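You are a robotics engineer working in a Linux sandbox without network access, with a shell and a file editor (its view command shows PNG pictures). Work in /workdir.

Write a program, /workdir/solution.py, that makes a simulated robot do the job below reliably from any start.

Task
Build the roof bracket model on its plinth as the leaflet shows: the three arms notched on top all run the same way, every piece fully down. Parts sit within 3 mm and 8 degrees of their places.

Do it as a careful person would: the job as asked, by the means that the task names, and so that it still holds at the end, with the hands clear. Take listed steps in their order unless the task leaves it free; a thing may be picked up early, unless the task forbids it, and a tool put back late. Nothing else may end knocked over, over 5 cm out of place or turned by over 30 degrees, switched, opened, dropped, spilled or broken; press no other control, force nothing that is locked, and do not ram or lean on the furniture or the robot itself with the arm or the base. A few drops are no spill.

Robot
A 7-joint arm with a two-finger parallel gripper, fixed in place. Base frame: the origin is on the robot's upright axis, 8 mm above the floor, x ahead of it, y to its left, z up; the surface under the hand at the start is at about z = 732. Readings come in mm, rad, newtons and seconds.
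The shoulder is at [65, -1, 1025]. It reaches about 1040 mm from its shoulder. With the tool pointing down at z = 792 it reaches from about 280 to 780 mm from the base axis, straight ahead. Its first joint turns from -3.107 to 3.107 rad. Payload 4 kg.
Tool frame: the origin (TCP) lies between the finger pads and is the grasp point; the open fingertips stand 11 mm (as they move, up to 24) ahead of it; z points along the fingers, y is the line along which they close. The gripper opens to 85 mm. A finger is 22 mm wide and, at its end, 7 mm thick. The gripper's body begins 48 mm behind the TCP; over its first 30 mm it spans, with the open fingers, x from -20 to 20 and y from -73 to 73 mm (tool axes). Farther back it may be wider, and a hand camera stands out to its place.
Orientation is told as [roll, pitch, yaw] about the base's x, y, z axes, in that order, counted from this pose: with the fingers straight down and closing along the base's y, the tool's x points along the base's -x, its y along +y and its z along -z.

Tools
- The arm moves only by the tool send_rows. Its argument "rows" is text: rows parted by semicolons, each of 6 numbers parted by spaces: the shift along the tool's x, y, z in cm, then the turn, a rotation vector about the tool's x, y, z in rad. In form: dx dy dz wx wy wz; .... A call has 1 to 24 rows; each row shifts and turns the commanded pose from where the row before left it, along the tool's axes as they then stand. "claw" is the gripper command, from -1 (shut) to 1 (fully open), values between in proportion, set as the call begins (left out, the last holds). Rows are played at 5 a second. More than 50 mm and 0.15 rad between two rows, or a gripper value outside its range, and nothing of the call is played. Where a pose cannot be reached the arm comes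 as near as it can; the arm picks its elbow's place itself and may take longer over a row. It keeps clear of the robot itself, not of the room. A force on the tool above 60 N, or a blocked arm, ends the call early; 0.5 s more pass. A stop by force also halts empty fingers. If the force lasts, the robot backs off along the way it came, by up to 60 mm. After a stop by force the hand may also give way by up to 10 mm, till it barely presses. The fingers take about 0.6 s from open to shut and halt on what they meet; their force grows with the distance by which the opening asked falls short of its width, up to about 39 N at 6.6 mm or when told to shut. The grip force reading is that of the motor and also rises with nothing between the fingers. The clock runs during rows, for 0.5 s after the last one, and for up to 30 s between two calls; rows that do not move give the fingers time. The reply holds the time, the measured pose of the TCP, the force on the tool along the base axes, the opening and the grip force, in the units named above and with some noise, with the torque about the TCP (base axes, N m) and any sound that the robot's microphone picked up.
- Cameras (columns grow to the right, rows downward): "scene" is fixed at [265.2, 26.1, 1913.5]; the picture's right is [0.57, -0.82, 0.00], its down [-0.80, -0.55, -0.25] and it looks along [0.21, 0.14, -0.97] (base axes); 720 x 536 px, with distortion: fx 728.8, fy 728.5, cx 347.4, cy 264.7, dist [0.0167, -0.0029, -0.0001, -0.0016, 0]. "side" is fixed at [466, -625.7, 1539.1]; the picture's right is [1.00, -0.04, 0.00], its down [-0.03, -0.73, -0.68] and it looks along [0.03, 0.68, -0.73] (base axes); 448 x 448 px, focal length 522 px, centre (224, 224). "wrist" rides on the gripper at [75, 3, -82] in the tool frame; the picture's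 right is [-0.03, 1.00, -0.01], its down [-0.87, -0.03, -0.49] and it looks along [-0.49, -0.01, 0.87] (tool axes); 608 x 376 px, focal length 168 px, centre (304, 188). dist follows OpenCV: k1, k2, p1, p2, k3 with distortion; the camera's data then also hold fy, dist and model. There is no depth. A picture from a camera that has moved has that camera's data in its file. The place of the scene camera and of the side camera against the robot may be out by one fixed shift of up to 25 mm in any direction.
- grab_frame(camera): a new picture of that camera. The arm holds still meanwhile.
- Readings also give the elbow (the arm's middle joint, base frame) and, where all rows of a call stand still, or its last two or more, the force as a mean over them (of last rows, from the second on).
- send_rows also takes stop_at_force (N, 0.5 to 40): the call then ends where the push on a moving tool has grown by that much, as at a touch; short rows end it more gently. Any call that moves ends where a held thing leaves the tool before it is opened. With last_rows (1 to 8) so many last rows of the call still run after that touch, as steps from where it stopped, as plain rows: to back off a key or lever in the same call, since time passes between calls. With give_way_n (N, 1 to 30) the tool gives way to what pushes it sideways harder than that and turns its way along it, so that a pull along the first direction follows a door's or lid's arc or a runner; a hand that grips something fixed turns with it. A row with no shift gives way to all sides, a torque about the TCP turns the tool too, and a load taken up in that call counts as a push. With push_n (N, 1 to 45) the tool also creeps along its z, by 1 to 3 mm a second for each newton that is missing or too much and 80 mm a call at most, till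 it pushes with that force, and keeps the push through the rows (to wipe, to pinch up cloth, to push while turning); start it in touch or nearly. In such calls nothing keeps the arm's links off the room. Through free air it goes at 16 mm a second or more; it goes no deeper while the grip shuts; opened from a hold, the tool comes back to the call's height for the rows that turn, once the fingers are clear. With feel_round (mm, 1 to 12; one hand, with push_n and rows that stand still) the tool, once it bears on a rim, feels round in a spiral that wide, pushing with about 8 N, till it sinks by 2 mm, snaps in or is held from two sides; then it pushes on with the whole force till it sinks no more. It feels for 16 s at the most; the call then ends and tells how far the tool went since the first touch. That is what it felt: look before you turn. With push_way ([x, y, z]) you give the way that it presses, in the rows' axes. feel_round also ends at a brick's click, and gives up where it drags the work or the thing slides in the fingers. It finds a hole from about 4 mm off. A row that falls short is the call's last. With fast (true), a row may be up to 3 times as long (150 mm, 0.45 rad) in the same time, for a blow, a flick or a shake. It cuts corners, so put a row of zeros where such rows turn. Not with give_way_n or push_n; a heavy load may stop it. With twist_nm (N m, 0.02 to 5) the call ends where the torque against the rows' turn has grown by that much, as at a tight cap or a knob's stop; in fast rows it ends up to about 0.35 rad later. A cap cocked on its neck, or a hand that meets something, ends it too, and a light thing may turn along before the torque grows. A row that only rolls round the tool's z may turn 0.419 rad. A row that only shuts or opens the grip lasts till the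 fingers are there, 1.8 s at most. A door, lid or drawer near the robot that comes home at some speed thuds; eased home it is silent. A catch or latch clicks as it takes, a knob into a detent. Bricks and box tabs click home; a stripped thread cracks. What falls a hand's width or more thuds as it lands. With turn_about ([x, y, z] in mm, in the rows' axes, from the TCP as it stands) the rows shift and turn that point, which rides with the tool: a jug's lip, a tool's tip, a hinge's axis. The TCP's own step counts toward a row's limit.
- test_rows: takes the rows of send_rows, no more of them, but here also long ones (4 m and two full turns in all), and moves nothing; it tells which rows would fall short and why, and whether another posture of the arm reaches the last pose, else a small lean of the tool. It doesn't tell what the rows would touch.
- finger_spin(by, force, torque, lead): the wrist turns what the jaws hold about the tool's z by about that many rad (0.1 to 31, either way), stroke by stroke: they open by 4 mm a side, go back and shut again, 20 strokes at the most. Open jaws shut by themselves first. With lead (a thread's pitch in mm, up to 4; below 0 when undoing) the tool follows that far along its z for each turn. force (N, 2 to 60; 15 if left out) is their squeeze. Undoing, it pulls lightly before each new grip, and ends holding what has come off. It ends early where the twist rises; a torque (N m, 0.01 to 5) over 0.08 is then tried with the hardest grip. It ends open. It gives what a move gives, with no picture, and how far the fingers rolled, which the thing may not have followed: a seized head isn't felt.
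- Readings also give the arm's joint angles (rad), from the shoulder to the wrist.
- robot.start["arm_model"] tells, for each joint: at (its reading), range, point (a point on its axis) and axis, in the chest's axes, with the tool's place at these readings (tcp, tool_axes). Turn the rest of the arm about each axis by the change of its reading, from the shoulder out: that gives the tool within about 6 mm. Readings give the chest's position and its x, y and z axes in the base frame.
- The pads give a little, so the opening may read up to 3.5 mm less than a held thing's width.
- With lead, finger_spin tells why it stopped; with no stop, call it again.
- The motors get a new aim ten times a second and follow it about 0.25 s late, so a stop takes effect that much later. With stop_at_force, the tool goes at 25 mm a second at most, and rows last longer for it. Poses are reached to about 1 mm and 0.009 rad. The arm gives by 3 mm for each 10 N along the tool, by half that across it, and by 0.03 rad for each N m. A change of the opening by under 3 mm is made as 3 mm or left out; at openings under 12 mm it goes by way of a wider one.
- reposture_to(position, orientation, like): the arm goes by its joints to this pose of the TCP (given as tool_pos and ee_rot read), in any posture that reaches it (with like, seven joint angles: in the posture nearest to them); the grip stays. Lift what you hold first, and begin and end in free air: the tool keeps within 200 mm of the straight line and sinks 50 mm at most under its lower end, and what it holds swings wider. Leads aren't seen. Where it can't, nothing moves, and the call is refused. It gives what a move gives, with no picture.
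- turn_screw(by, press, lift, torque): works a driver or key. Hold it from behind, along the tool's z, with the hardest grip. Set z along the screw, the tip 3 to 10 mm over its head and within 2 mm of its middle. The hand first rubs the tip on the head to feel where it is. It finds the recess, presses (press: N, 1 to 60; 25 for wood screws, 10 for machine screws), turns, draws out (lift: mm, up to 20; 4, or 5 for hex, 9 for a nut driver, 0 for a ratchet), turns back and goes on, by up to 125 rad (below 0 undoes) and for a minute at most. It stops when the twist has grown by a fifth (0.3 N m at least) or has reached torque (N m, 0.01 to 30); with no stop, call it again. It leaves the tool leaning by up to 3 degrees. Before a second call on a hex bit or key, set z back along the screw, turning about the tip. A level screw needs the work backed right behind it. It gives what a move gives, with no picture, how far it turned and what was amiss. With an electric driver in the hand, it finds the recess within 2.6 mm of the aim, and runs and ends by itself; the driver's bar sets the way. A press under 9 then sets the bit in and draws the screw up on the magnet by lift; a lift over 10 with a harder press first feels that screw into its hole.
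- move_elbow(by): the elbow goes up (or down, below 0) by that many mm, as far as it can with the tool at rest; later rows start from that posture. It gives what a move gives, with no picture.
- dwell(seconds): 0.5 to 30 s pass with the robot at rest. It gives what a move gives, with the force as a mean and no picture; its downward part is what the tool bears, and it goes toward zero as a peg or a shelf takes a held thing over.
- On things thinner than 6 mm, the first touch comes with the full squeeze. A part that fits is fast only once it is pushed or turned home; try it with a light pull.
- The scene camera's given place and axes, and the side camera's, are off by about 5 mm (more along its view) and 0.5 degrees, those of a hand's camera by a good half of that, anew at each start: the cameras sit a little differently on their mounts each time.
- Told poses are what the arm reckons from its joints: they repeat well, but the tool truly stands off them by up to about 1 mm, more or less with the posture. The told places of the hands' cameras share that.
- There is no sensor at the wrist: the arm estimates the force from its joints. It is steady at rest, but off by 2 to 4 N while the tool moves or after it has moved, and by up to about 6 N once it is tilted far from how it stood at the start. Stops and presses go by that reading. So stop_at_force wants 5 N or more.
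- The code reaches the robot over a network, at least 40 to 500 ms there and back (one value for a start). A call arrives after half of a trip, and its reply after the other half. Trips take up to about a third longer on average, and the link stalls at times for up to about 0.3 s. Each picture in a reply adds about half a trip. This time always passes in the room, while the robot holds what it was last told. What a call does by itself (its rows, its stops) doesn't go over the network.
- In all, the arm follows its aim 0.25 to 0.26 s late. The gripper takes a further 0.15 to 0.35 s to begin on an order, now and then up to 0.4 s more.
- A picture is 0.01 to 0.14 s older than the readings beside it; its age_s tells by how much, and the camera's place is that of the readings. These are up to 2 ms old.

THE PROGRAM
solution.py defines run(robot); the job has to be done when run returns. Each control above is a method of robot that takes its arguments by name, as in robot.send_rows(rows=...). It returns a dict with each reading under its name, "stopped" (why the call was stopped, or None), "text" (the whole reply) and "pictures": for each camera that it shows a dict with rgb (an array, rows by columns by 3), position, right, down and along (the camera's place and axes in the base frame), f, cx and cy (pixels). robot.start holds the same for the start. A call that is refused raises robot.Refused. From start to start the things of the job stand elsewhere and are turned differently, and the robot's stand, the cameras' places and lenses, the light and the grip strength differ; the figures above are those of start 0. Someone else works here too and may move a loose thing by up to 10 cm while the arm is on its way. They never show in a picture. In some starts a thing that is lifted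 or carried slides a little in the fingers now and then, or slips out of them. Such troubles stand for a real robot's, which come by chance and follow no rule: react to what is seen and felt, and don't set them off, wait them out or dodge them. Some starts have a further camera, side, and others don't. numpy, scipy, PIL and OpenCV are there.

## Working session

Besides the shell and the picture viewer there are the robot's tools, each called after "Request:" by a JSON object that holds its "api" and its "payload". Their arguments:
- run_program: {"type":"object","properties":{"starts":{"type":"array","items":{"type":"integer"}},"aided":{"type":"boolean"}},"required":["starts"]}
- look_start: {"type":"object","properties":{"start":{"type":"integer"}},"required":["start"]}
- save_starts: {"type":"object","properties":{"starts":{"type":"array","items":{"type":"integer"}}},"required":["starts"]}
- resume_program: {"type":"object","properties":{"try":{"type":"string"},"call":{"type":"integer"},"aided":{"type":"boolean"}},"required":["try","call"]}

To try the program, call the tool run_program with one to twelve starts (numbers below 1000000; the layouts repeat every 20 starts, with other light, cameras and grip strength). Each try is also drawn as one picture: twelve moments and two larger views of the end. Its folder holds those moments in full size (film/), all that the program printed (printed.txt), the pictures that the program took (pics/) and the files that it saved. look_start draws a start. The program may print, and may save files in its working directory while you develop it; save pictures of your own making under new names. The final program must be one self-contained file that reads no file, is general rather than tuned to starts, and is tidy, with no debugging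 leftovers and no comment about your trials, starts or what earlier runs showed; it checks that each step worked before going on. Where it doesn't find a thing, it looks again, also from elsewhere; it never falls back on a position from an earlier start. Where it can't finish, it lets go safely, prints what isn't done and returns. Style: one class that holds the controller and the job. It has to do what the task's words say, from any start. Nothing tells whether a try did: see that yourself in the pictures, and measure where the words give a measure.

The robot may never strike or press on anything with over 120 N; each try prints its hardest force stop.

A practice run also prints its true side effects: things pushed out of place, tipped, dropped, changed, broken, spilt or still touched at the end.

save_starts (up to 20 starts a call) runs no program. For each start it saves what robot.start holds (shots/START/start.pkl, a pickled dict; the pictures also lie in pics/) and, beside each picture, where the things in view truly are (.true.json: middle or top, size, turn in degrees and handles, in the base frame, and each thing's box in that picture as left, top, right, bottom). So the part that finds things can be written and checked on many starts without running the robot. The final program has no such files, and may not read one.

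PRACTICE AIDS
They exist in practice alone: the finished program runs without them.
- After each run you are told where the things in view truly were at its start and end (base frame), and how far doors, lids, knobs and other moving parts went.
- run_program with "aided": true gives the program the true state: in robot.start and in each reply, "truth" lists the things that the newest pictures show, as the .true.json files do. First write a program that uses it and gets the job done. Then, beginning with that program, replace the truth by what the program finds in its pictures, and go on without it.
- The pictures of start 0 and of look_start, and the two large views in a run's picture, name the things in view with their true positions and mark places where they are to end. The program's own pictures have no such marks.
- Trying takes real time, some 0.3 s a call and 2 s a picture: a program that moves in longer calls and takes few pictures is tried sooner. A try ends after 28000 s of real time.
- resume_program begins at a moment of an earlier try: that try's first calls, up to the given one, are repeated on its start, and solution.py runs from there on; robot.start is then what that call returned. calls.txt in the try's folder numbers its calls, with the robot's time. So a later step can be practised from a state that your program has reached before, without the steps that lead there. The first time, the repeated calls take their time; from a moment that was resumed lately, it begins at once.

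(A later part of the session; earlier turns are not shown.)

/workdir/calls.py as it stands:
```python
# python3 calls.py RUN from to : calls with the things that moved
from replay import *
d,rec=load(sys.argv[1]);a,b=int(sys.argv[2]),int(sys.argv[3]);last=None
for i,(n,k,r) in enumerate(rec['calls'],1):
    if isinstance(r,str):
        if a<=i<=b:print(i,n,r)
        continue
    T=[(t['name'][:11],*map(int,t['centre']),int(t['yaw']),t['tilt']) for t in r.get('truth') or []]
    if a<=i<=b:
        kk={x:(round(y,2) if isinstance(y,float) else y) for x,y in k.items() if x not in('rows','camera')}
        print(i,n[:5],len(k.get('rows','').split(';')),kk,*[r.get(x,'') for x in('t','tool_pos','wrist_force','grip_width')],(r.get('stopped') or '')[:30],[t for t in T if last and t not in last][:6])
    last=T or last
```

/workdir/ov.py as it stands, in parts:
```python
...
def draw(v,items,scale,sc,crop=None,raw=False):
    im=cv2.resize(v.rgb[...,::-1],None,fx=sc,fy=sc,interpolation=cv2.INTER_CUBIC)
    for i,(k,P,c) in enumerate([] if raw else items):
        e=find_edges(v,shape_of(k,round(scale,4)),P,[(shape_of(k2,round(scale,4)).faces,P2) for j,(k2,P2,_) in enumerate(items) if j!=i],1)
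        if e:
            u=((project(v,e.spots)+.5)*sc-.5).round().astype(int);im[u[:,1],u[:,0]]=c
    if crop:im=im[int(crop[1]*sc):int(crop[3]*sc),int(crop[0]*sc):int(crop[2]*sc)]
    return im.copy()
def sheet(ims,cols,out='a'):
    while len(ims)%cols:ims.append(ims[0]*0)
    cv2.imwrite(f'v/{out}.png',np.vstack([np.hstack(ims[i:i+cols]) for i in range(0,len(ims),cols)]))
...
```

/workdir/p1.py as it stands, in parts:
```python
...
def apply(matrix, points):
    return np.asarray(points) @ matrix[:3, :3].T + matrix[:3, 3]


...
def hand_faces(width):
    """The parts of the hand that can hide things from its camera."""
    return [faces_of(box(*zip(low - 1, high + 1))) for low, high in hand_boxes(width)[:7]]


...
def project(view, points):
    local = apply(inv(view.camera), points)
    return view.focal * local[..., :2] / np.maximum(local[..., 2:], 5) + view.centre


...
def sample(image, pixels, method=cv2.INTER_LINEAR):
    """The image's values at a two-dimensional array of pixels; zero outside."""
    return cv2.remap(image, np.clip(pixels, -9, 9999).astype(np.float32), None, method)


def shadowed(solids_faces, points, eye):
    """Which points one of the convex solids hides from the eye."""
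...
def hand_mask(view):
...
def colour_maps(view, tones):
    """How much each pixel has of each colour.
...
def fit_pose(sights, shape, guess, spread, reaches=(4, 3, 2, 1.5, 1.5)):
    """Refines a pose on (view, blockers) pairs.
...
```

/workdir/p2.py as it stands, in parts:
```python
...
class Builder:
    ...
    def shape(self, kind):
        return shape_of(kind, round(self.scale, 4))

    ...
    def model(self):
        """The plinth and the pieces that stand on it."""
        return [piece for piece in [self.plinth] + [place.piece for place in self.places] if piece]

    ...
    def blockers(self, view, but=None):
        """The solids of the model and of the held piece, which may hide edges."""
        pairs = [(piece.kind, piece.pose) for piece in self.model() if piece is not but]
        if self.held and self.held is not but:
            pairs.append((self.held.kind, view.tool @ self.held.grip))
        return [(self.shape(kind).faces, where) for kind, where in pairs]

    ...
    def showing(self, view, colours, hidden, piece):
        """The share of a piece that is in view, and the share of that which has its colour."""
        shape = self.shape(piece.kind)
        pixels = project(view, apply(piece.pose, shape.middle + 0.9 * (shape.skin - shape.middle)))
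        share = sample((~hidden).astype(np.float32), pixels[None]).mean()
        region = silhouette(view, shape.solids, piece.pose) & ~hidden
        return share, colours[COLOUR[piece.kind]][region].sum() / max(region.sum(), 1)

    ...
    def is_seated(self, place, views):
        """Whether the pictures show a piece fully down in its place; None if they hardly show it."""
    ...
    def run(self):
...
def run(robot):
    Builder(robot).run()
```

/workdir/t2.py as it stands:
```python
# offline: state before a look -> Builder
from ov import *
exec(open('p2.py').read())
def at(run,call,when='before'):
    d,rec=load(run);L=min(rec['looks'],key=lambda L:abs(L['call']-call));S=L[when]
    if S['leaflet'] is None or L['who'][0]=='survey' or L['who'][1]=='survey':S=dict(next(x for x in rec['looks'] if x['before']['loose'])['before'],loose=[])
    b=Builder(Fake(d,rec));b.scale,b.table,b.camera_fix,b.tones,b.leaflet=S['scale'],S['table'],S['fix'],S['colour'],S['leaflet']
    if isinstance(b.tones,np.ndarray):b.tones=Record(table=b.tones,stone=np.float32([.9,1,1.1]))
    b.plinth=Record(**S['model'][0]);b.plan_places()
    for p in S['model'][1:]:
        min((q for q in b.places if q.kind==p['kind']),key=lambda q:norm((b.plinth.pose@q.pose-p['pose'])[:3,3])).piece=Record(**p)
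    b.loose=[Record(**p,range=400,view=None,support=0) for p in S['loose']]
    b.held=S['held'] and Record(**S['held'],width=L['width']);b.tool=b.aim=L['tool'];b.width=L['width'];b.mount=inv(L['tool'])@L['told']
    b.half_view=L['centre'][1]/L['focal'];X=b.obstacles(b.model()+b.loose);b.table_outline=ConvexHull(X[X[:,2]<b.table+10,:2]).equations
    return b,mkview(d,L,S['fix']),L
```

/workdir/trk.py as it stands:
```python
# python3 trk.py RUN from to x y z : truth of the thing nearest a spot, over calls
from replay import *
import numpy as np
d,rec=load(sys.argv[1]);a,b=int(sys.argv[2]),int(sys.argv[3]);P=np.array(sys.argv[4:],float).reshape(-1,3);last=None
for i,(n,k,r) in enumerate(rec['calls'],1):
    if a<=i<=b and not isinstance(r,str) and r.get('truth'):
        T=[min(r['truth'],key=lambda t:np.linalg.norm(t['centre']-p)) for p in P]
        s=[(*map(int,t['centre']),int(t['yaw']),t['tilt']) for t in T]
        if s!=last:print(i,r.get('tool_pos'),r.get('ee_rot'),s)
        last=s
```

```bash
cd /workdir && python3 - <<'E'
import subprocess
for a in ['020_start8 486 496 381 365 931 382 365 896 452 394 916','020_start3 460 470 541 26 966 541 26 920']:
    print(subprocess.run('python3 trk.py '+a,shell=True,capture_output=True,text=True).stdout)
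E
python3 calls.py 020_start8 490 495 | cut -c1-120; grep -h -A1 "at release" runs/02*/log.txt runs/016*/log.txt | grep -B1 "inspected.*lower" | grep -v "^--" | sed 's/ nominal z [0-9.]*//; s/^\[[0-9]* [0-9]*s\] *//' | paste - - | cut -c1-230
```

```text
486 [410.9, 377.4, 970.2] [0.0, -0.026, -2.752] [(381, 365, 946, 22, 1), (382, 365, 896, 22, 0), (452, 393, 917, 23, 0)]
488 [411.1, 377.5, 968.2] [0.0, -0.026, -2.752] [(381, 365, 944, 22, 1), (382, 365, 896, 22, 0), (452, 393, 917, 23, 0)]
489 [411.4, 377.6, 966.4] [0.0, -0.024, -2.752] [(381, 365, 942, 22, 1), (382, 365, 896, 22, 0), (452, 393, 917, 23, 0)]
490 [411.6, 377.9, 960.3] [0.0, -0.026, -2.752] [(381, 365, 936, 22, 1), (382, 365, 896, 22, 0), (452, 394, 917, 22, 0)]
491 [412.0, 378.0, 956.5] [0.0, -0.023, -2.753] [(382, 365, 932, 22, 1), (382, 365, 897, -68, 1), (453, 394, 915, 22, 1)]
492 [411.1, 377.5, 956.4] [0.0, -0.023, -2.753] [(379, 364, 931, 22, 0), (381, 365, 896, 22, 0), (451, 393, 916, 22, 0)]

460 [578.7, 36.4, 1008.6] [0.002, -0.284, -2.886] [(539, 26, 981, 14, 1), (540, 27, 927, -75, 0)]
462 [578.1, 37.1, 1005.4] [0.002, -0.282, -2.878] [(538, 27, 978, 15, 1), (540, 27, 927, -75, 0)]
463 [578.4, 37.3, 1003.6] [0.002, -0.282, -2.878] [(539, 27, 976, 15, 1), (540, 27, 927, -75, 0)]
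464 [578.9, 37.3, 998.1] [0.002, -0.284, -2.878] [(539, 27, 970, 15, 1), (540, 27, 927, -75, 0)]
465 [579.0, 36.8, 995.0] [0.002, -0.286, -2.878] [(539, 26, 968, 15, 1), (540, 27, 927, -75, 0)]
466 [579.0, 36.7, 994.9] [0.002, -0.286, -2.878] [(539, 27, 967, 15, 0), (540, 27, 927, -75, 0)]

490 send_ 6 {'stop_at_force': 8} 689.6 [411.6, 377.9, 960.3] [1.0, -0.3, 0.6] 18.9  [('small beari', 312, 336, 917, 23, 
491 send_ 8 {'stop_at_force': 7} 692.2 [412.0, 378.0, 956.5] [1.5, -0.7, 1.7] 18.9 stopped in row 8: the force on [('lar
492 send_ 1 {'claw': -0.34} 693.2 [411.1, 377.5, 956.4] [2.5, -0.7, 1.1] 27.9  [('large cap b', 382, 365, 837, 22, 0), (
493 send_ 3 {} 694.4 [411.8, 377.7, 981.9] [0.9, -1.1, -1.4] 27.9  []
494 send_ 1 {} 695.2 [412.1, 378.1, 1016.3] [1.0, -1.2, 1.0] 27.9  []
495 grab_ 1 {}      []
at release [-0.19 -0.02 111.91 | 0.09 0.20 0.30] T[lower short [-0.3, -0.4, 0.4] y-0.4 t0]	inspected [0.43 -0.14 0.16 | 0.00 -0.00 0.24] T[lower short [0.2, 0.0, 0.0] y-0.4 t0]
at release [0.04 -0.13 111.66 | -0.09 0.32 -89.93] T[lower short [1.0, -0.2, 0.1] y0.4 t0]	inspected [0.46 0.02 0.05 | -0.00 0.00 0.22] T[lower short [0.4, 0.0, -0.1] y-0.4 t0]
at release [-0.03 0.92 153.52 | 0.12 0.30 0.14] T[lower long  [-0.9, -0.6, -1.0] y-0.5 t1]	inspected [0.29 0.38 0.16 | 0.00 -0.00 0.22] T[lower long  [0.7, -0.8, -0.3] y-0.4 t0]
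at release [-0.30 1.05 154.73 | 0.35 0.07 90.02] T[lower long  [0.9, -0.8, 0.2] y0.4 t0]	inspected [1.63 0.07 0.04 | -0.00 0.00 -0.16] T[lower long  [0.5, -0.3, -0.4] y0.2 t0]
at release [0.37 1.03 197.07 | -0.46 0.03 179.64] T[lower roof  [-0.8, -1.4, -0.3] y-0.0 t0]	inspected [0.41 1.00 0.16 | 0.00 -0.00 -0.37] T[lower roof  [-0.7, -1.3, -0.4] y-0.0 t0]
at release [0.98 0.85 108.07 | -0.05 -0.10 0.08] T[lower short [-0.0, 0.3, 0.7] y-0.5 t0]	inspected [1.04 0.82 0.10 | 0.00 -0.00 0.20] T[lower short [0.1, 0.3, 1.0] y-0.4 t0]
at release [0.14 1.20 107.62 | -0.35 0.07 -90.12] T[lower short [-0.8, 0.1, 0.2] y0.2 t0]	inspected [1.12 -1.35 0.26 | 0.00 -0.00 -0.09] T[lower short [0.1, 0.7, 1.2] y0.3 t0]
at release [1.33 0.92 149.26 | -0.17 -0.31 179.86] T[lower long  [0.3, 0.5, -0.1] y0.2 t1]	inspected [0.30 0.67 0.05 | -0.00 -0.00 -0.23] T[lower long  [0.6, 0.7, 0.4] y0.1 t0]
at release [0.10 0.69 150.49 | 0.30 0.11 -90.17] T[lower long  [0.4, -0.5, 1.1] y0.2 t0]	inspected [1.07 -0.14 -0.02 | -0.00 0.00 -0.11] T[lower long  [0.2, -0.1, 0.4] y0.3 t0]
at release [0.11 0.34 190.62 | -0.35 0.04 -0.03] T[lower roof  [0.6, 0.4, -0.5] y0.3 t1]	inspected [-1.73 0.25 0.06 | -0.00 -0.00 -0.06] T[lower roof  [0.2, 0.2, 0.2] y0.3 t0]
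at release [0.06 0.34 191.98 | -0.13 0.07 -90.23] T[lower roof  [0.6, 0.3, 0.9] y0.1 t0]	inspected [-0.37 0.20 0.22 | 0.00 0.00 -0.05] T[lower roof  [0.8, -0.4, 0.4] y0.3 t0]
at release [0.54 -0.15 115.37 | -0.19 -0.25 -0.04] T[lower short [0.4, -0.5, 0.0] y-0.3 t0]	inspected [0.23 0.42 0.23 | -0.00 0.00 -0.04] T[lower short [0.1, -0.0, -0.8] y-0.3 t0]
at release [-0.22 -0.15 114.82 | -0.17 0.37 89.77] T[lower short [-0.2, -0.6, -0.5] y-0.5 t0]	inspected [0.41 -0.30 0.04 | 0.00 -0.00 -0.17] T[lower short [0.2, -0.0, -1.0] y-0.4 t0]
at release [-0.12 1.60 159.62 | 0.49 0.54 -0.25] T[lower long  [-0.3, -0.1, 0.3] y0.5 t0]	inspected [-0.22 1.64 0.01 | 0.00 0.00 -0.39] T[lower long  [0.3, 0.0, -1.2] y0.4 t0]
at release [-0.02 1.27 158.64 | -0.31 -0.19 90.03] T[lower long  [-0.5, -0.3, -0.7] y0.8 t0]	inspected [1.64 -0.20 0.00 | -0.00 -0.00 -0.28] T[lower long  [-0.3, 0.1, -1.2] y0.5 t0]
at release [-1.12 0.69 204.02 | -0.16 0.02 0.10] T[lower roof  [0.7, -0.1, -0.2] y-0.1 t1]	inspected [-3.25 1.96 0.06 | 0.00 -0.00 -0.03] T[lower roof  [-1.7, -0.4, -1.3] y-0.3 t0]
at release [-0.43 0.69 107.27 | 0.02 0.00 -0.14] T[lower short [0.5, 0.1, 1.6] y0.2 t0]	inspected [-0.55 0.34 0.31 | 0.00 0.00 -0.08] T[lower short [0.7, -0.2, 0.9] y0.3 t0]
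at release [-0.49 0.58 107.82 | -0.20 0.17 89.84] T[lower short [0.5, -1.0, 2.2] y0.2 t0]	inspected [0.63 0.57 0.17 | -0.00 0.00 -0.16] T[lower short [0.5, -1.1, 0.7] y0.2 t0]
at release [0.74 0.30 147.70 | -0.26 -0.48 179.96] T[lower long  [0.6, -0.4, 1.1] y0.3 t0]	inspected [-0.53 0.33 0.11 | 0.00 -0.00 -0.06] T[lower long  [0.8, -0.2, 0.3] y0.3 t0]
at release [-0.16 0.90 148.02 | 0.24 0.06 90.04] T[lower long  [-0.4, -0.5, 1.4] y0.4 t0]	inspected [-0.24 -0.16 0.11 | 0.00 -0.00 0.13] T[lower long  [0.6, -1.0, 0.3] y0.5 t0]
at release [0.90 -0.08 188.22 | -0.05 -0.33 179.94] T[lower roof  [1.0, -0.4, 1.0] y0.3 t1]	inspected [-0.53 -0.39 0.23 | 0.00 -0.00 -0.13] T[lower roof  [1.3, -0.7, 0.5] y0.3 t0]
at release [0.20 0.45 188.94 | -0.34 -0.16 -90.01] T[lower roof  [0.1, -0.5, 1.7] y-0.6 t0]	inspected [-0.65 -0.37 0.12 | 0.00 -0.00 0.24] T[lower roof  [1.1, -0.2, 0.4] y-0.4 t0]
at release [0.16 -0.11 109.82 | 0.09 -0.32 0.05] T[lower short [-1.1, 0.7, 0.2] y0.5 t0]	inspected [1.03 -0.77 0.25 | 0.00 0.00 -0.06] T[lower short [0.1, 0.6, -0.5] y0.3 t0]
at release [0.41 -0.08 109.84 | -0.06 0.18 -89.90] T[upper short [0.2, -0.1, 0.2] y0.5 t0]	inspected [0.06 -0.85 0.23 | -0.00 0.00 0.08] T[lower short [-0.5, 0.3, -0.6] y0.5 t0]
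at release [0.41 0.02 151.53 | 0.09 0.18 0.30] T[lower long  [0.2, 1.0, -0.1] y-0.3 t1]	inspected [-0.05 -0.79 0.23 | -0.00 0.00 0.29] T[lower long  [0.1, 0.1, 0.1] y-0.3 t0]
at release [0.46 -0.12 151.88 | -0.22 0.20 90.20] T[lower long  [0.2, 0.0, 1.2] y-0.4 t0]	inspected [-0.86 -0.66 0.22 | -0.00 0.00 0.34] T[lower long  [0.8, 0.4, 0.1] y-0.3 t0]
at release [1.38 -0.66 192.98 | -0.22 -0.15 0.04] T[lower roof  [0.3, -0.1, -0.4] y0.4 t1]	inspected [0.71 -1.23 0.36 | -0.00 -0.00 0.18] T[lower roof  [-0.0, 0.1, -0.7] y-0.4 t0]
at release [1.00 -0.81 194.44 | 0.25 0.07 -89.63] T[lower roof  [0.0, 0.5, 1.1] y-0.2 t0]	inspected [0.16 -1.36 0.13 | -0.00 -0.00 0.47] T[lower roof  [-0.1, 0.6, -1.0] y-0.1 t0]
at release [-0.19 -0.79 114.55 | -0.18 -0.28 -179.96] T[lower short [0.3, 0.2, 0.1] y-0.0 t0]	inspected [0.57 -0.68 0.30 | -0.00 -0.00 0.10] T[lower short [-0.3, 0.7, -0.9] y0.0 t0]
at release [0.85 0.28 114.74 | -0.08 -0.28 90.04] T[upper short [0.2, 0.5, 0.3] y-0.0 t0]	inspected [-0.23 -0.79 0.11 | -0.00 -0.00 0.28] T[lower short [-0.4, 0.2, -1.1] y0.2 t0]
at release [0.95 -1.08 156.23 | -0.03 -0.30 0.45] T[lower long  [-0.8, -0.3, -1.2] y-0.6 t1]	inspected [0.07 -1.05 0.03 | -0.00 0.00 0.51] T[lower long  [-0.4, 0.1, -0.8] y0.5 t0]
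at release [1.06 -1.07 157.96 | 0.16 -0.09 90.28] T[lower long  [0.4, 0.8, 0.5] y-0.8 t0]	inspected [-1.56 -1.02 0.14 | -0.00 0.00 0.33] T[lower long  [0.7, 0.4, -0.7] y-0.7 t0]
at release [0.09 -1.06 200.33 | -0.15 0.10 0.08] T[lower roof  [-0.4, 0.2, -1.0] y0.0 t1]	inspected [-1.40 -1.57 0.07 | 0.00 -0.00 0.17] T[lower roof  [-0.0, -0.3, -1.3] y0.1 t0]
at release [0.00 -1.34 201.27 | -0.27 -0.04 90.19] T[lower roof  [0.7, 0.9, -0.0] y0.1 t0]	inspected [-1.52 0.16 0.13 | -0.00 0.00 0.24] T[lower roof  [0.8, 0.6, -1.2] y0.2 t0]
at release [0.23 -0.16 100.84 | -0.10 -0.25 0.02] T[lower short [-0.2, 0.1, 0.2] y0.4 t0]	inspected [0.47 -0.43 0.26 | 0.00 0.00 0.08] T[lower short [0.2, -0.0, -0.0] y0.4 t0]
at release [-0.17 -0.50 101.77 | -0.07 0.14 -90.09] T[lower short [0.7, -0.3, 1.1] y0.3 t0]	inspected [0.23 0.20 0.17 | -0.00 0.00 0.10] T[lower short [0.3, 0.3, -0.1] y0.4 t0]
at release [0.40 0.18 139.48 | 0.07 0.03 179.80] T[lower long  [-0.1, 0.5, -0.2] y0.1 t1]	inspected [-0.42 -0.13 0.22 | -0.00 -0.00 -0.27] T[lower long  [0.2, -0.1, -0.6] y0.1 t0]
at release [0.09 0.24 177.62 | -0.00 0.15 -0.09] T[lower roof  [-0.4, 0.4, -0.5] y0.3 t1]	inspected [-2.03 0.04 0.03 | -0.00 -0.00 -0.13] T[lower roof  [0.7, 0.4, 0.2] y0.2 t0]
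at release [-1.09 -0.95 104.57 | -0.02 0.05 0.09] T[lower short [-0.6, -0.3, 0.5] y-0.2 t0]	inspected [-0.80 -1.51 0.21 | -0.00 0.00 0.06] T[lower short [-0.0, -0.3, 0.3] y-0.2 t0]
at release [-0.27 -0.86 145.37 | -0.40 0.23 0.04] T[lower long  [-0.4, 0.6, 0.2] y-0.3 t1]	inspected [-2.17 -1.16 -0.01 | 0.00 0.00 0.14] T[lower long  [-1.0, -1.3, -0.9] y-0.1 t0]
at release [-0.40 -0.93 144.11 | 0.04 -0.01 89.76] T[upper long  [-1.3, 0.3, -1.0] y-0.5 t0]	inspected [-0.92 0.85 0.03 | 0.00 -0.00 -0.11] T[lower long  [-0.5, -0.1, -0.9] y-0.4 t0]
at release [0.49 -0.11 185.18 | -0.29 -0.17 179.86] T[lower roof  [-0.6, 0.5, 0.5] y-0.4 t0]	inspected [0.21 -0.15 0.10 | 0.00 -0.00 -0.13] T[lower roof  [0.3, 0.2, -0.4] y-0.4 t0]
at release [-0.63 -0.86 184.32 | 0.13 0.27 90.16] T[lower roof  [0.5, -0.8, -1.4] y-0.1 t0]	inspected [1.16 0.44 -0.02 | -0.00 -0.00 0.01] T[lower roof  [-0.2, -0.7, -1.6] y-0.3 t1]
at release [1.21 0.08 108.48 | 0.66 0.15 -179.86] [-1.2, 0.2, 2.2] T[lower short [1.6, -0.3, 0.6] y0.3 t0]	inspected [0.41 0.53 0.03 | -0.00 -0.00 0.29] T[lower short [0.8, -0.0, 0.5] y0.4 t0]
at release [0.23 -0.07 108.48 | 0.19 0.01 -90.09] [-1.5, -0.2, 8.3] T[lower short [0.7, -0.7, 0.6] y0.0 t0]	inspected [0.49 0.16 0.16 | -0.00 -0.00 0.06] T[lower short [0.2, -0.2, 0.6] y0.2 t0]
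at release [-0.08 0.80 150.35 | -0.17 -0.45 -179.99] [-2.8, -0.9, 2.5] T[lower long  [1.3, 0.2, 0.5] y0.1 t0]	inspected [-0.69 0.65 0.10 | -0.00 0.00 0.13] T[lower long  [0.7, -0.2, 0.1] y0.2 t0]
at release [-0.12 0.84 150.35 | 0.32 0.14 -89.94] [-0.3, 0.2, 1.5] T[upper long  [0.2, 0.1, 0.5] y0.2 t0]	inspected [0.99 0.37 0.06 | 0.00 -0.00 -0.00] T[lower long  [-0.1, 0.3, 0.0] y0.1 t0]
at release [0.08 0.42 191.35 | 0.22 -0.02 -0.04] [-0.2, 0.1, 5.9] T[lower roof  [0.5, -0.3, -0.2] y0.1 t0]	inspected [-0.40 0.31 0.15 | 0.00 -0.00 -0.12] T[lower roof  [0.1, 0.6, -0.1] y-0.0 t0]
at release [-0.09 -0.38 192.34 | -0.32 -0.13 90.24] [-1.1, -1.3, 0.6] T[lower roof  [0.4, 0.0, 0.8] y0.3 t0]	inspected [0.05 -0.02 0.11 | 0.00 0.00 0.26] T[lower roof  [0.5, -0.6, -0.1] y0.4 t0]
at release [-1.23 -0.57 111.22 | 0.11 0.39 0.05] [-1.6, -1.4, 1.7] T[lower short [-0.1, -0.1, -0.6] y0.6 t0]	inspected [-1.00 -0.29 0.23 | -0.00 0.00 -0.41] T[lower short [-0.1, 0.2, -0.8] y0.1 t0]
at release [-0.20 -0.90 111.70 | 0.03 0.35 90.11] [-0.9, -1.0, 2.4] T[lower short [0.9, -0.9, -0.1] y-0.4 t0]	inspected [0.51 0.43 0.16 | -0.00 -0.00 -0.04] T[lower short [0.0, 0.2, -0.9] y-0.5 t0]
at release [-0.63 0.47 154.32 | -0.12 0.32 0.28] [-1.7, 0.3, 2.5] T[lower long  [-0.1, 0.1, 0.5] y-0.2 t0]	inspected [-2.15 0.78 0.01 | 0.00 0.00 0.02] T[lower long  [-0.6, -0.4, -0.6] y-0.5 t0]
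at release [-0.58 0.34 154.02 | 0.36 -0.07 -89.80] [-2.0, 0.4, 2.0] T[upper long  [-0.1, -0.1, 0.2] y-0.3 t0]	inspected [1.71 0.60 0.05 | -0.00 -0.00 0.18] T[lower long  [0.3, 1.2, -0.6] y-0.3 t0]
at release [-0.64 0.28 196.97 | 0.23 -0.19 179.95] [-1.2, 0.8, 2.7] T[lower roof  [-0.0, -0.1, 0.3] y0.5 t0]	inspected [-0.43 0.53 0.30 | -0.00 -0.00 -0.16] T[lower roof  [0.0, 0.2, -0.6] y0.4 t0]
at release [-0.42 0.26 197.11 | 0.33 -0.10 -89.64] [-1.5, -0.2, 3.6] T[lower roof  [0.1, -0.1, 0.5] y-0.1 t0]	inspected [0.27 0.67 0.08 | -0.00 -0.00 -0.07] T[lower roof  [-0.1, -0.1, -0.9] y-0.6 t0]
at release [0.10 -0.10 101.28 | 0.11 0.21 0.00] [-2.2, 3.8, 0.2] T[lower short [1.1, 0.3, 0.3] y0.1 t0]	inspected [0.32 0.16 0.01 | 0.00 -0.00 0.08] T[lower short [0.1, 0.6, 0.2] y0.2 t0]
at release [0.55 -0.16 140.12 | 0.21 0.45 -179.66] [-4.6, 1.4, 6.9] T[lower long  [1.4, 0.4, 0.1] y0.5 t0]	inspected [-0.25 -0.37 0.10 | -0.00 0.00 0.36] T[lower long  [0.8, -0.1, 0.1] y0.5 t0]
at release [0.63 0.13 139.71 | -0.04 -0.49 -90.03] [-4.1, 1.7, 6.9] T[lower long  [0.2, 0.8, -0.3] y-0.9 t0]	inspected [-1.20 -0.84 -0.10 | 0.00 -0.00 -0.12] T[lower long  [1.2, -0.3, -0.1] y0.0 t0]
at release [0.70 -0.31 178.85 | -0.12 -0.02 0.08] [-3.7, 2.2, 3.0] T[lower roof  [0.6, 0.4, -0.6] y0.2 t0]	inspected [0.55 -0.45 0.01 | 0.00 0.00 0.12] T[lower roof  [0.6, 0.2, -0.6] y0.3 t0]
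at release [0.07 -0.30 178.65 | 0.19 -0.18 89.94] [-3.8, 1.4, 3.8] T[lower roof  [0.1, 1.0, -0.8] y0.1 t0]	inspected [-0.51 0.00 0.05 | -0.00 0.00 -0.07] T[lower roof  [0.1, -0.1, -0.6] y0.1 t0]
```

```bash
cd /workdir; python3 ov.py 020_start3 4 1.6 crop=150,0,450,376 485 489 494 502 519 559 563 565; python3 trk.py 020_start3 486 570 541 26 966 520 110 950 563 -58 950 | cut -c1-170 | awk 'NR<14 || NR>38'
```

```text
486 [550.6, -13.2, 1045.3] [0.0, -0.288, 1.833] [(539, 27, 967, 15, 0), (518, 110, 950, -75, 0), (562, -56, 950, 105, 0)]
501 [549.7, -12.1, 1011.2] [-0.005, -0.209, 1.836] [(538, 28, 967, 15, 2), (517, 110, 950, -74, 0), (561, -56, 950, 105, 0)]
503 [549.1, -11.6, 1033.5] [-0.002, -0.198, 1.836] [(539, 27, 967, 15, 0), (518, 110, 950, -74, 0), (562, -56, 950, 105, 0)]
510 [549.3, -11.3, 1012.4] [-0.002, -0.188, 1.834] [(539, 27, 967, 15, 1), (518, 110, 950, -74, 0), (562, -56, 950, 105, 0)]
511 [548.9, -11.2, 1037.5] [-0.005, -0.178, 1.834] [(539, 27, 967, 15, 0), (518, 110, 950, -74, 0), (562, -56, 950, 105, 0)]
517 [548.6, -11.3, 1017.6] [0.005, -0.182, 1.833] [(539, 27, 967, 15, 0), (517, 110, 950, -74, 0), (562, -56, 950, 105, 0)]
518 [548.9, -11.1, 1009.7] [0.002, -0.183, 1.84] [(539, 26, 967, 15, 0), (516, 110, 951, -72, 4), (562, -56, 950, 105, 0)]
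519 None None [(539, 26, 968, 15, 0), (516, 110, 951, -73, 4), (562, -56, 950, 105, 0)]
520 [549.1, -11.1, 1007.4] [0.0, -0.181, 1.84] [(539, 26, 967, 15, 0), (516, 110, 951, -74, 3), (562, -56, 950, 105, 0)]
521 [549.4, -10.9, 1004.6] [0.0, -0.181, 1.84] [(539, 26, 967, 15, 0), (516, 110, 951, -75, 1), (562, -56, 950, 105, 0)]
522 [549.2, -10.8, 996.1] [0.0, -0.195, 1.834] [(538, 27, 968, 15, 0), (517, 111, 948, -75, 1), (561, -55, 953, 105, 1)]
523 [549.3, -12.8, 994.9] [-0.004, -0.19, 1.833] [(539, 26, 967, 15, 0), (517, 109, 950, -75, 0), (561, -56, 950, 105, 0)]
524 [548.5, -10.6, 996.0] [-0.002, -0.19, 1.833] [(538, 27, 968, 15, 1), (517, 110, 950, -75, 0), (561, -56, 950, 105, 0)]
554 [548.7, -11.2, 994.9] [-0.005, -0.188, 1.832] [(538, 27, 967, 15, 0), (517, 109, 950, -75, 0), (561, -56, 950, 105, 0)]
555 [549.1, -11.3, 994.8] [-0.005, -0.19, 1.834] [(538, 27, 967, 15, 0), (517, 109, 951, -75, 0), (562, -56, 950, 105, 0)]
556 [548.2, -12.0, 996.9] [-0.005, -0.188, 1.832] [(538, 26, 967, 15, 0), (516, 109, 950, -75, 1), (561, -56, 950, 105, 1)]
557 [548.1, -11.9, 1021.7] [-0.005, -0.188, 1.832] [(538, 27, 967, 15, 0), (517, 110, 950, -75, 0), (561, -56, 950, 105, 0)]
558 [494.0, 66.6, 1040.1] [-0.002, -0.194, 1.833] [(540, 25, 927, -165, 0), (518, 108, 950, -75, 0), (562, -58, 950, 105, 0)]
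```

View /workdir/v/a.png

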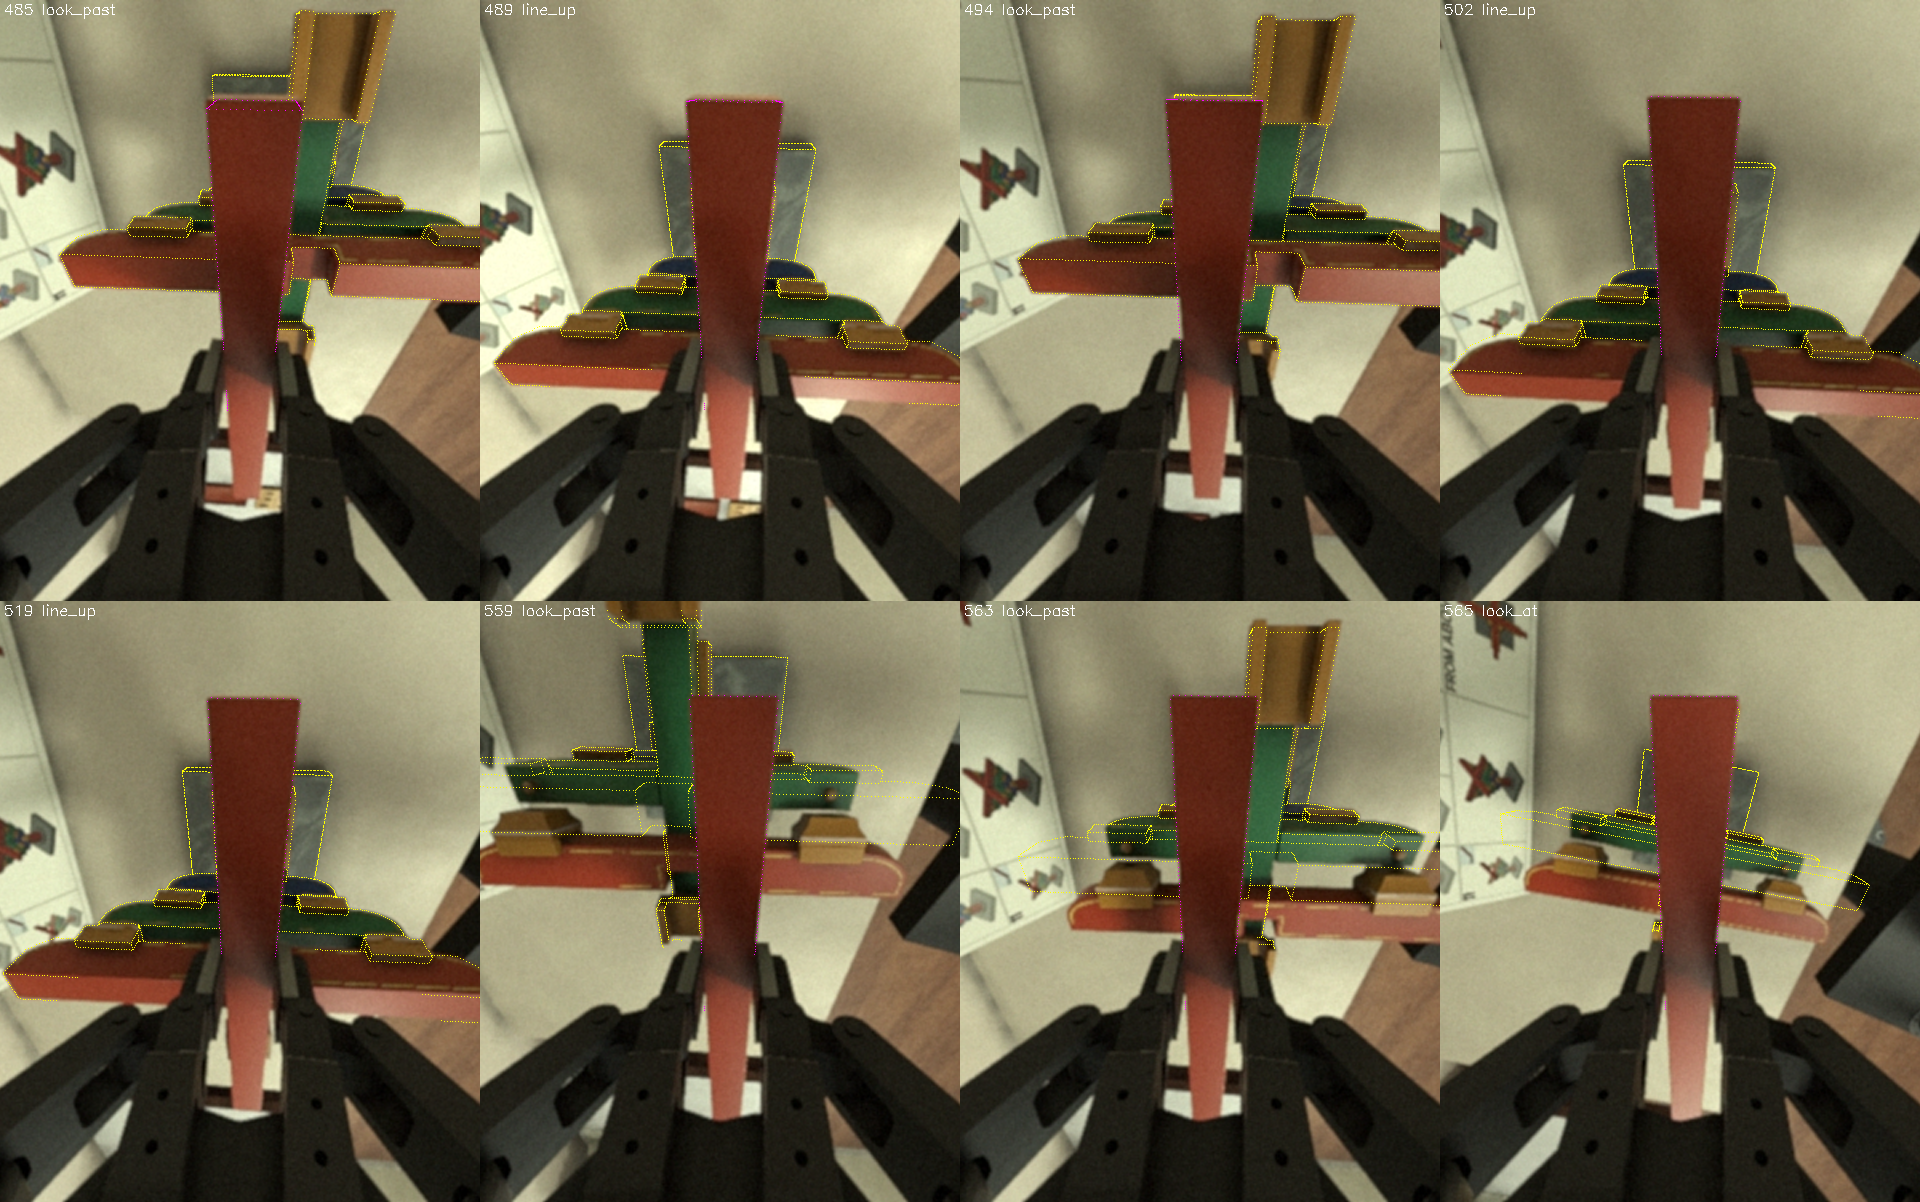

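```bash
cd /workdir && cat > t4.py <<'E'
from t2 import *
ims=[]
for run,c in [('020_start3',489),('020_start3',494),('020_start10',574),('020_start8',514)]:
    b,v,L=at(run,c,'after')
    im=draw(v,[(b.held.kind,v.tool@b.held.grip,(255,255,0))],b.scale,3)
    rows,cols=376,608
    grid=np.stack(np.meshgrid(np.arange(cols),np.arange(rows)),-1);flat=(grid.reshape(-1,2)-v.centre)/v.focal
    mount=inv(v.tool)@v.camera;far=apply(mount,300*np.c_[flat,np.ones(len(flat))])
    m=shadowed(hand_faces(round(v.width)),far,mount[:3,3]).reshape(rows,cols).astype(np.uint8)
    m=cv2.resize(m,None,fx=3,fy=3,interpolation=0);im[(cv2.dilate(m,np.ones((2,2)))-m)>0]=(0,255,0)
    print(mount[:3,3].round(1),v.width)
    ims.append(im[120:,3*220:3*380])
sheet(ims,4)
E
python3 t4.py
```

```text
[ 76.9   2.3 -87.1] 21.5
[ 76.9   2.3 -87.1] 21.5
[ 74.6   0.9 -82.9] 20.8
[ 76.4   0.5 -84.4] 18.9
```

View /workdir/v/a.png

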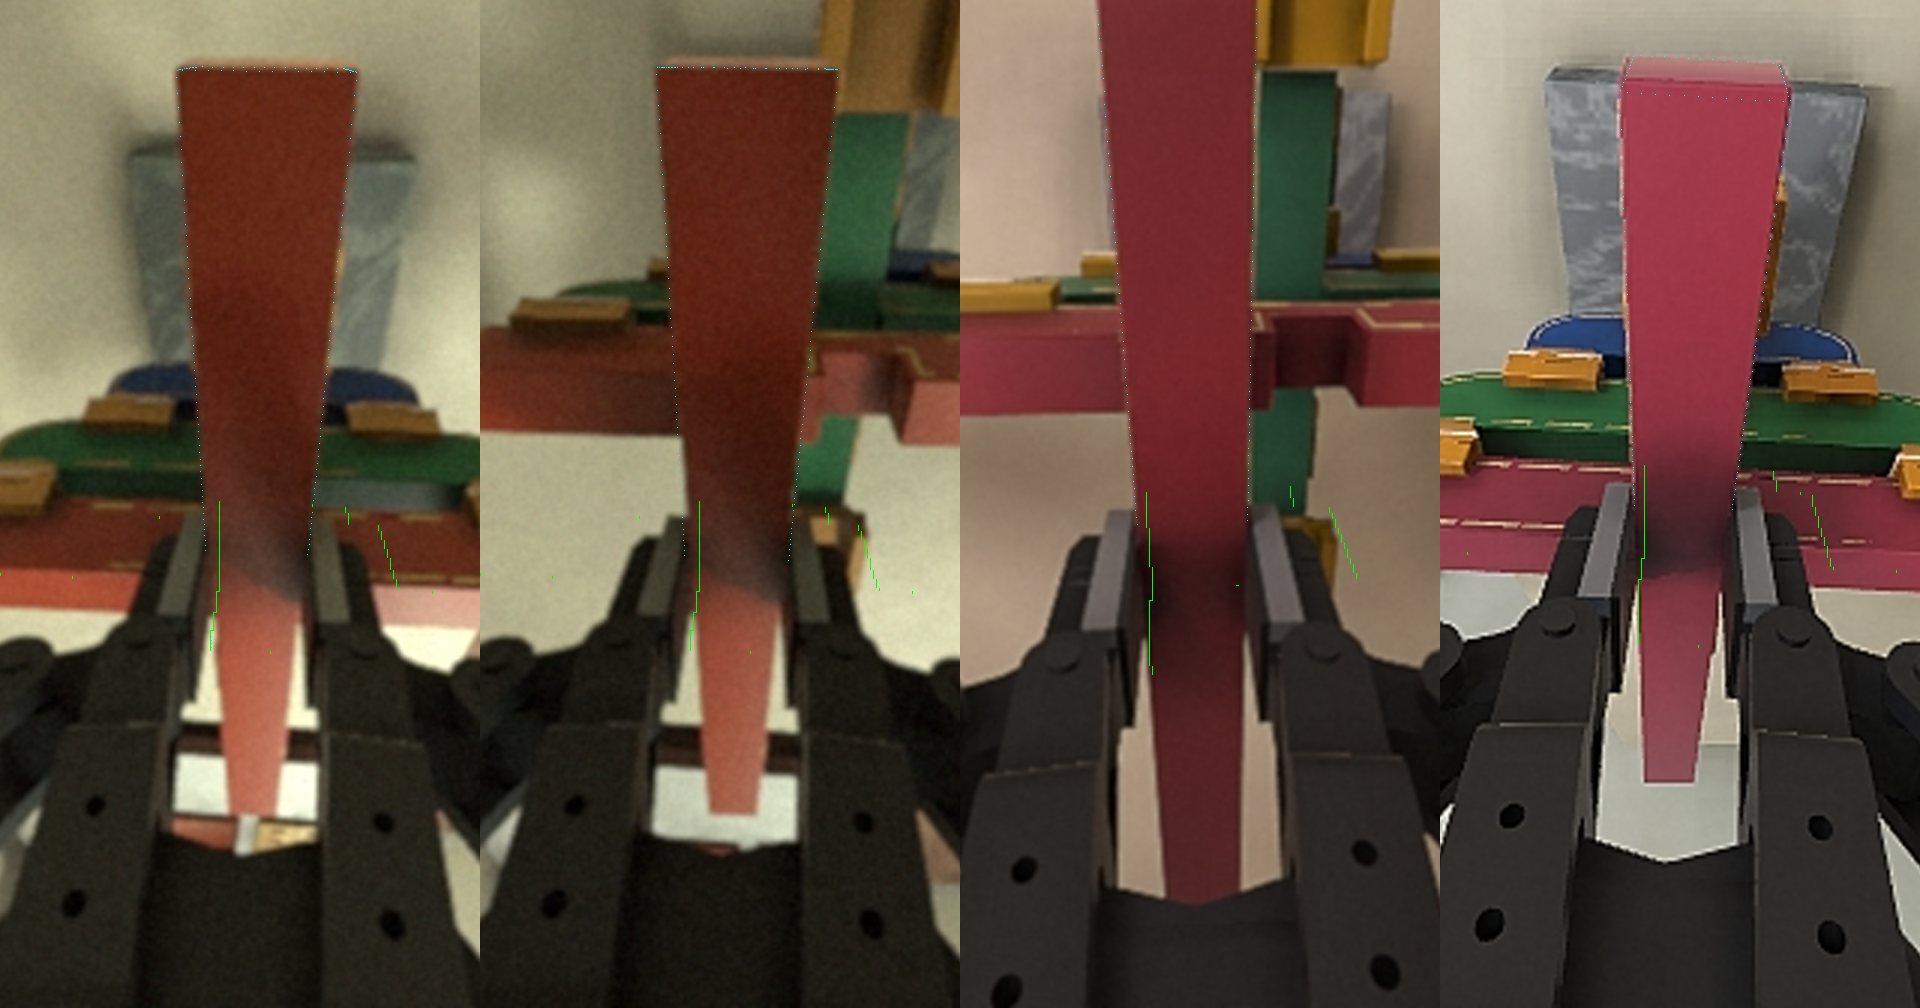

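```bash
cd /workdir && cat > t5.py <<'E'
from t2 import *
# rectify the side face of the lower beam
ims=[]
for run,c in [('020_start8',508),('020_start8',510),('020_start8',514),('020_start10',584),('020_start10',586),('020_start10',588)]:
    b,v,L=at(run,c,'before' if c>520 else 'after')
    P=[p for p in b.model() if p.kind=='lower beam'][0].pose;s=b.scale
    side=np.sign(apply(inv(P),v.camera[:3,3])[1]);row=[]
    for e in (-1,1):
        X,Zz=np.meshgrid(np.arange(85,135,.1),np.arange(34,-6,-.1))
        im=sample(v.rgb[...,::-1].copy(),project(v,apply(P,s*np.stack([e*X,0*X+side*9.85,Zz],-1))),cv2.INTER_CUBIC)
        for pts,col in (([(0,27.7),(0,10),(10,0),(39,0)],(0,255,255)),([(39,27.7),(0,27.7),(0,17),(2.5,10.5),(8,4.8),(16,1.7),(26,0)],(0,255,0))):
            cv2.polylines(im,[np.int32([((124-x-85)*10,(34-z)*10) for x,z in pts])],False,col,1)
        ims.append(im)
sheet(ims,4)
b,v,L=at('020_start10',588)
vs=[at('020_start10',c)[1] for c in (584,586,588)]
for pl in b.places:
    if pl.piece and pl.step>=7:
        sights=[(v,b.blockers(v,but=pl.piece)) for v in vs]
        f=fit_pose(sights,b.shape(pl.kind),pl.piece.pose,(1.5,1.5,.4,1e-4,1e-4,.06))
        print(pl.kind,round(f.support,2),round(f.seen),[np.round(b.showing(v,colour_maps(v,b.tones),hand_mask(v),pl.piece),2) for v in vs],b.is_seated(pl,vs))
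E
python3 t5.py
```

```text
block 0.72 179 [array([1.  , 0.24]), array([1.  , 0.22]), array([1.  , 0.19])] False
block 0.82 266 [array([1.  , 0.56]), array([1.  , 0.94]), array([1.  , 0.89])] True
block 0.77 134 [array([1.  , 0.24]), array([0.62, 0.32]), array([0.59, 0.28])] False
block 0.78 208 [array([0.64, 0.02]), array([1.  , 0.94]), array([1.  , 0.96])] True
lower beam 0.8 625 [array([1.  , 0.95]), array([0.85, 0.97]), array([0.86, 0.96])] True
```

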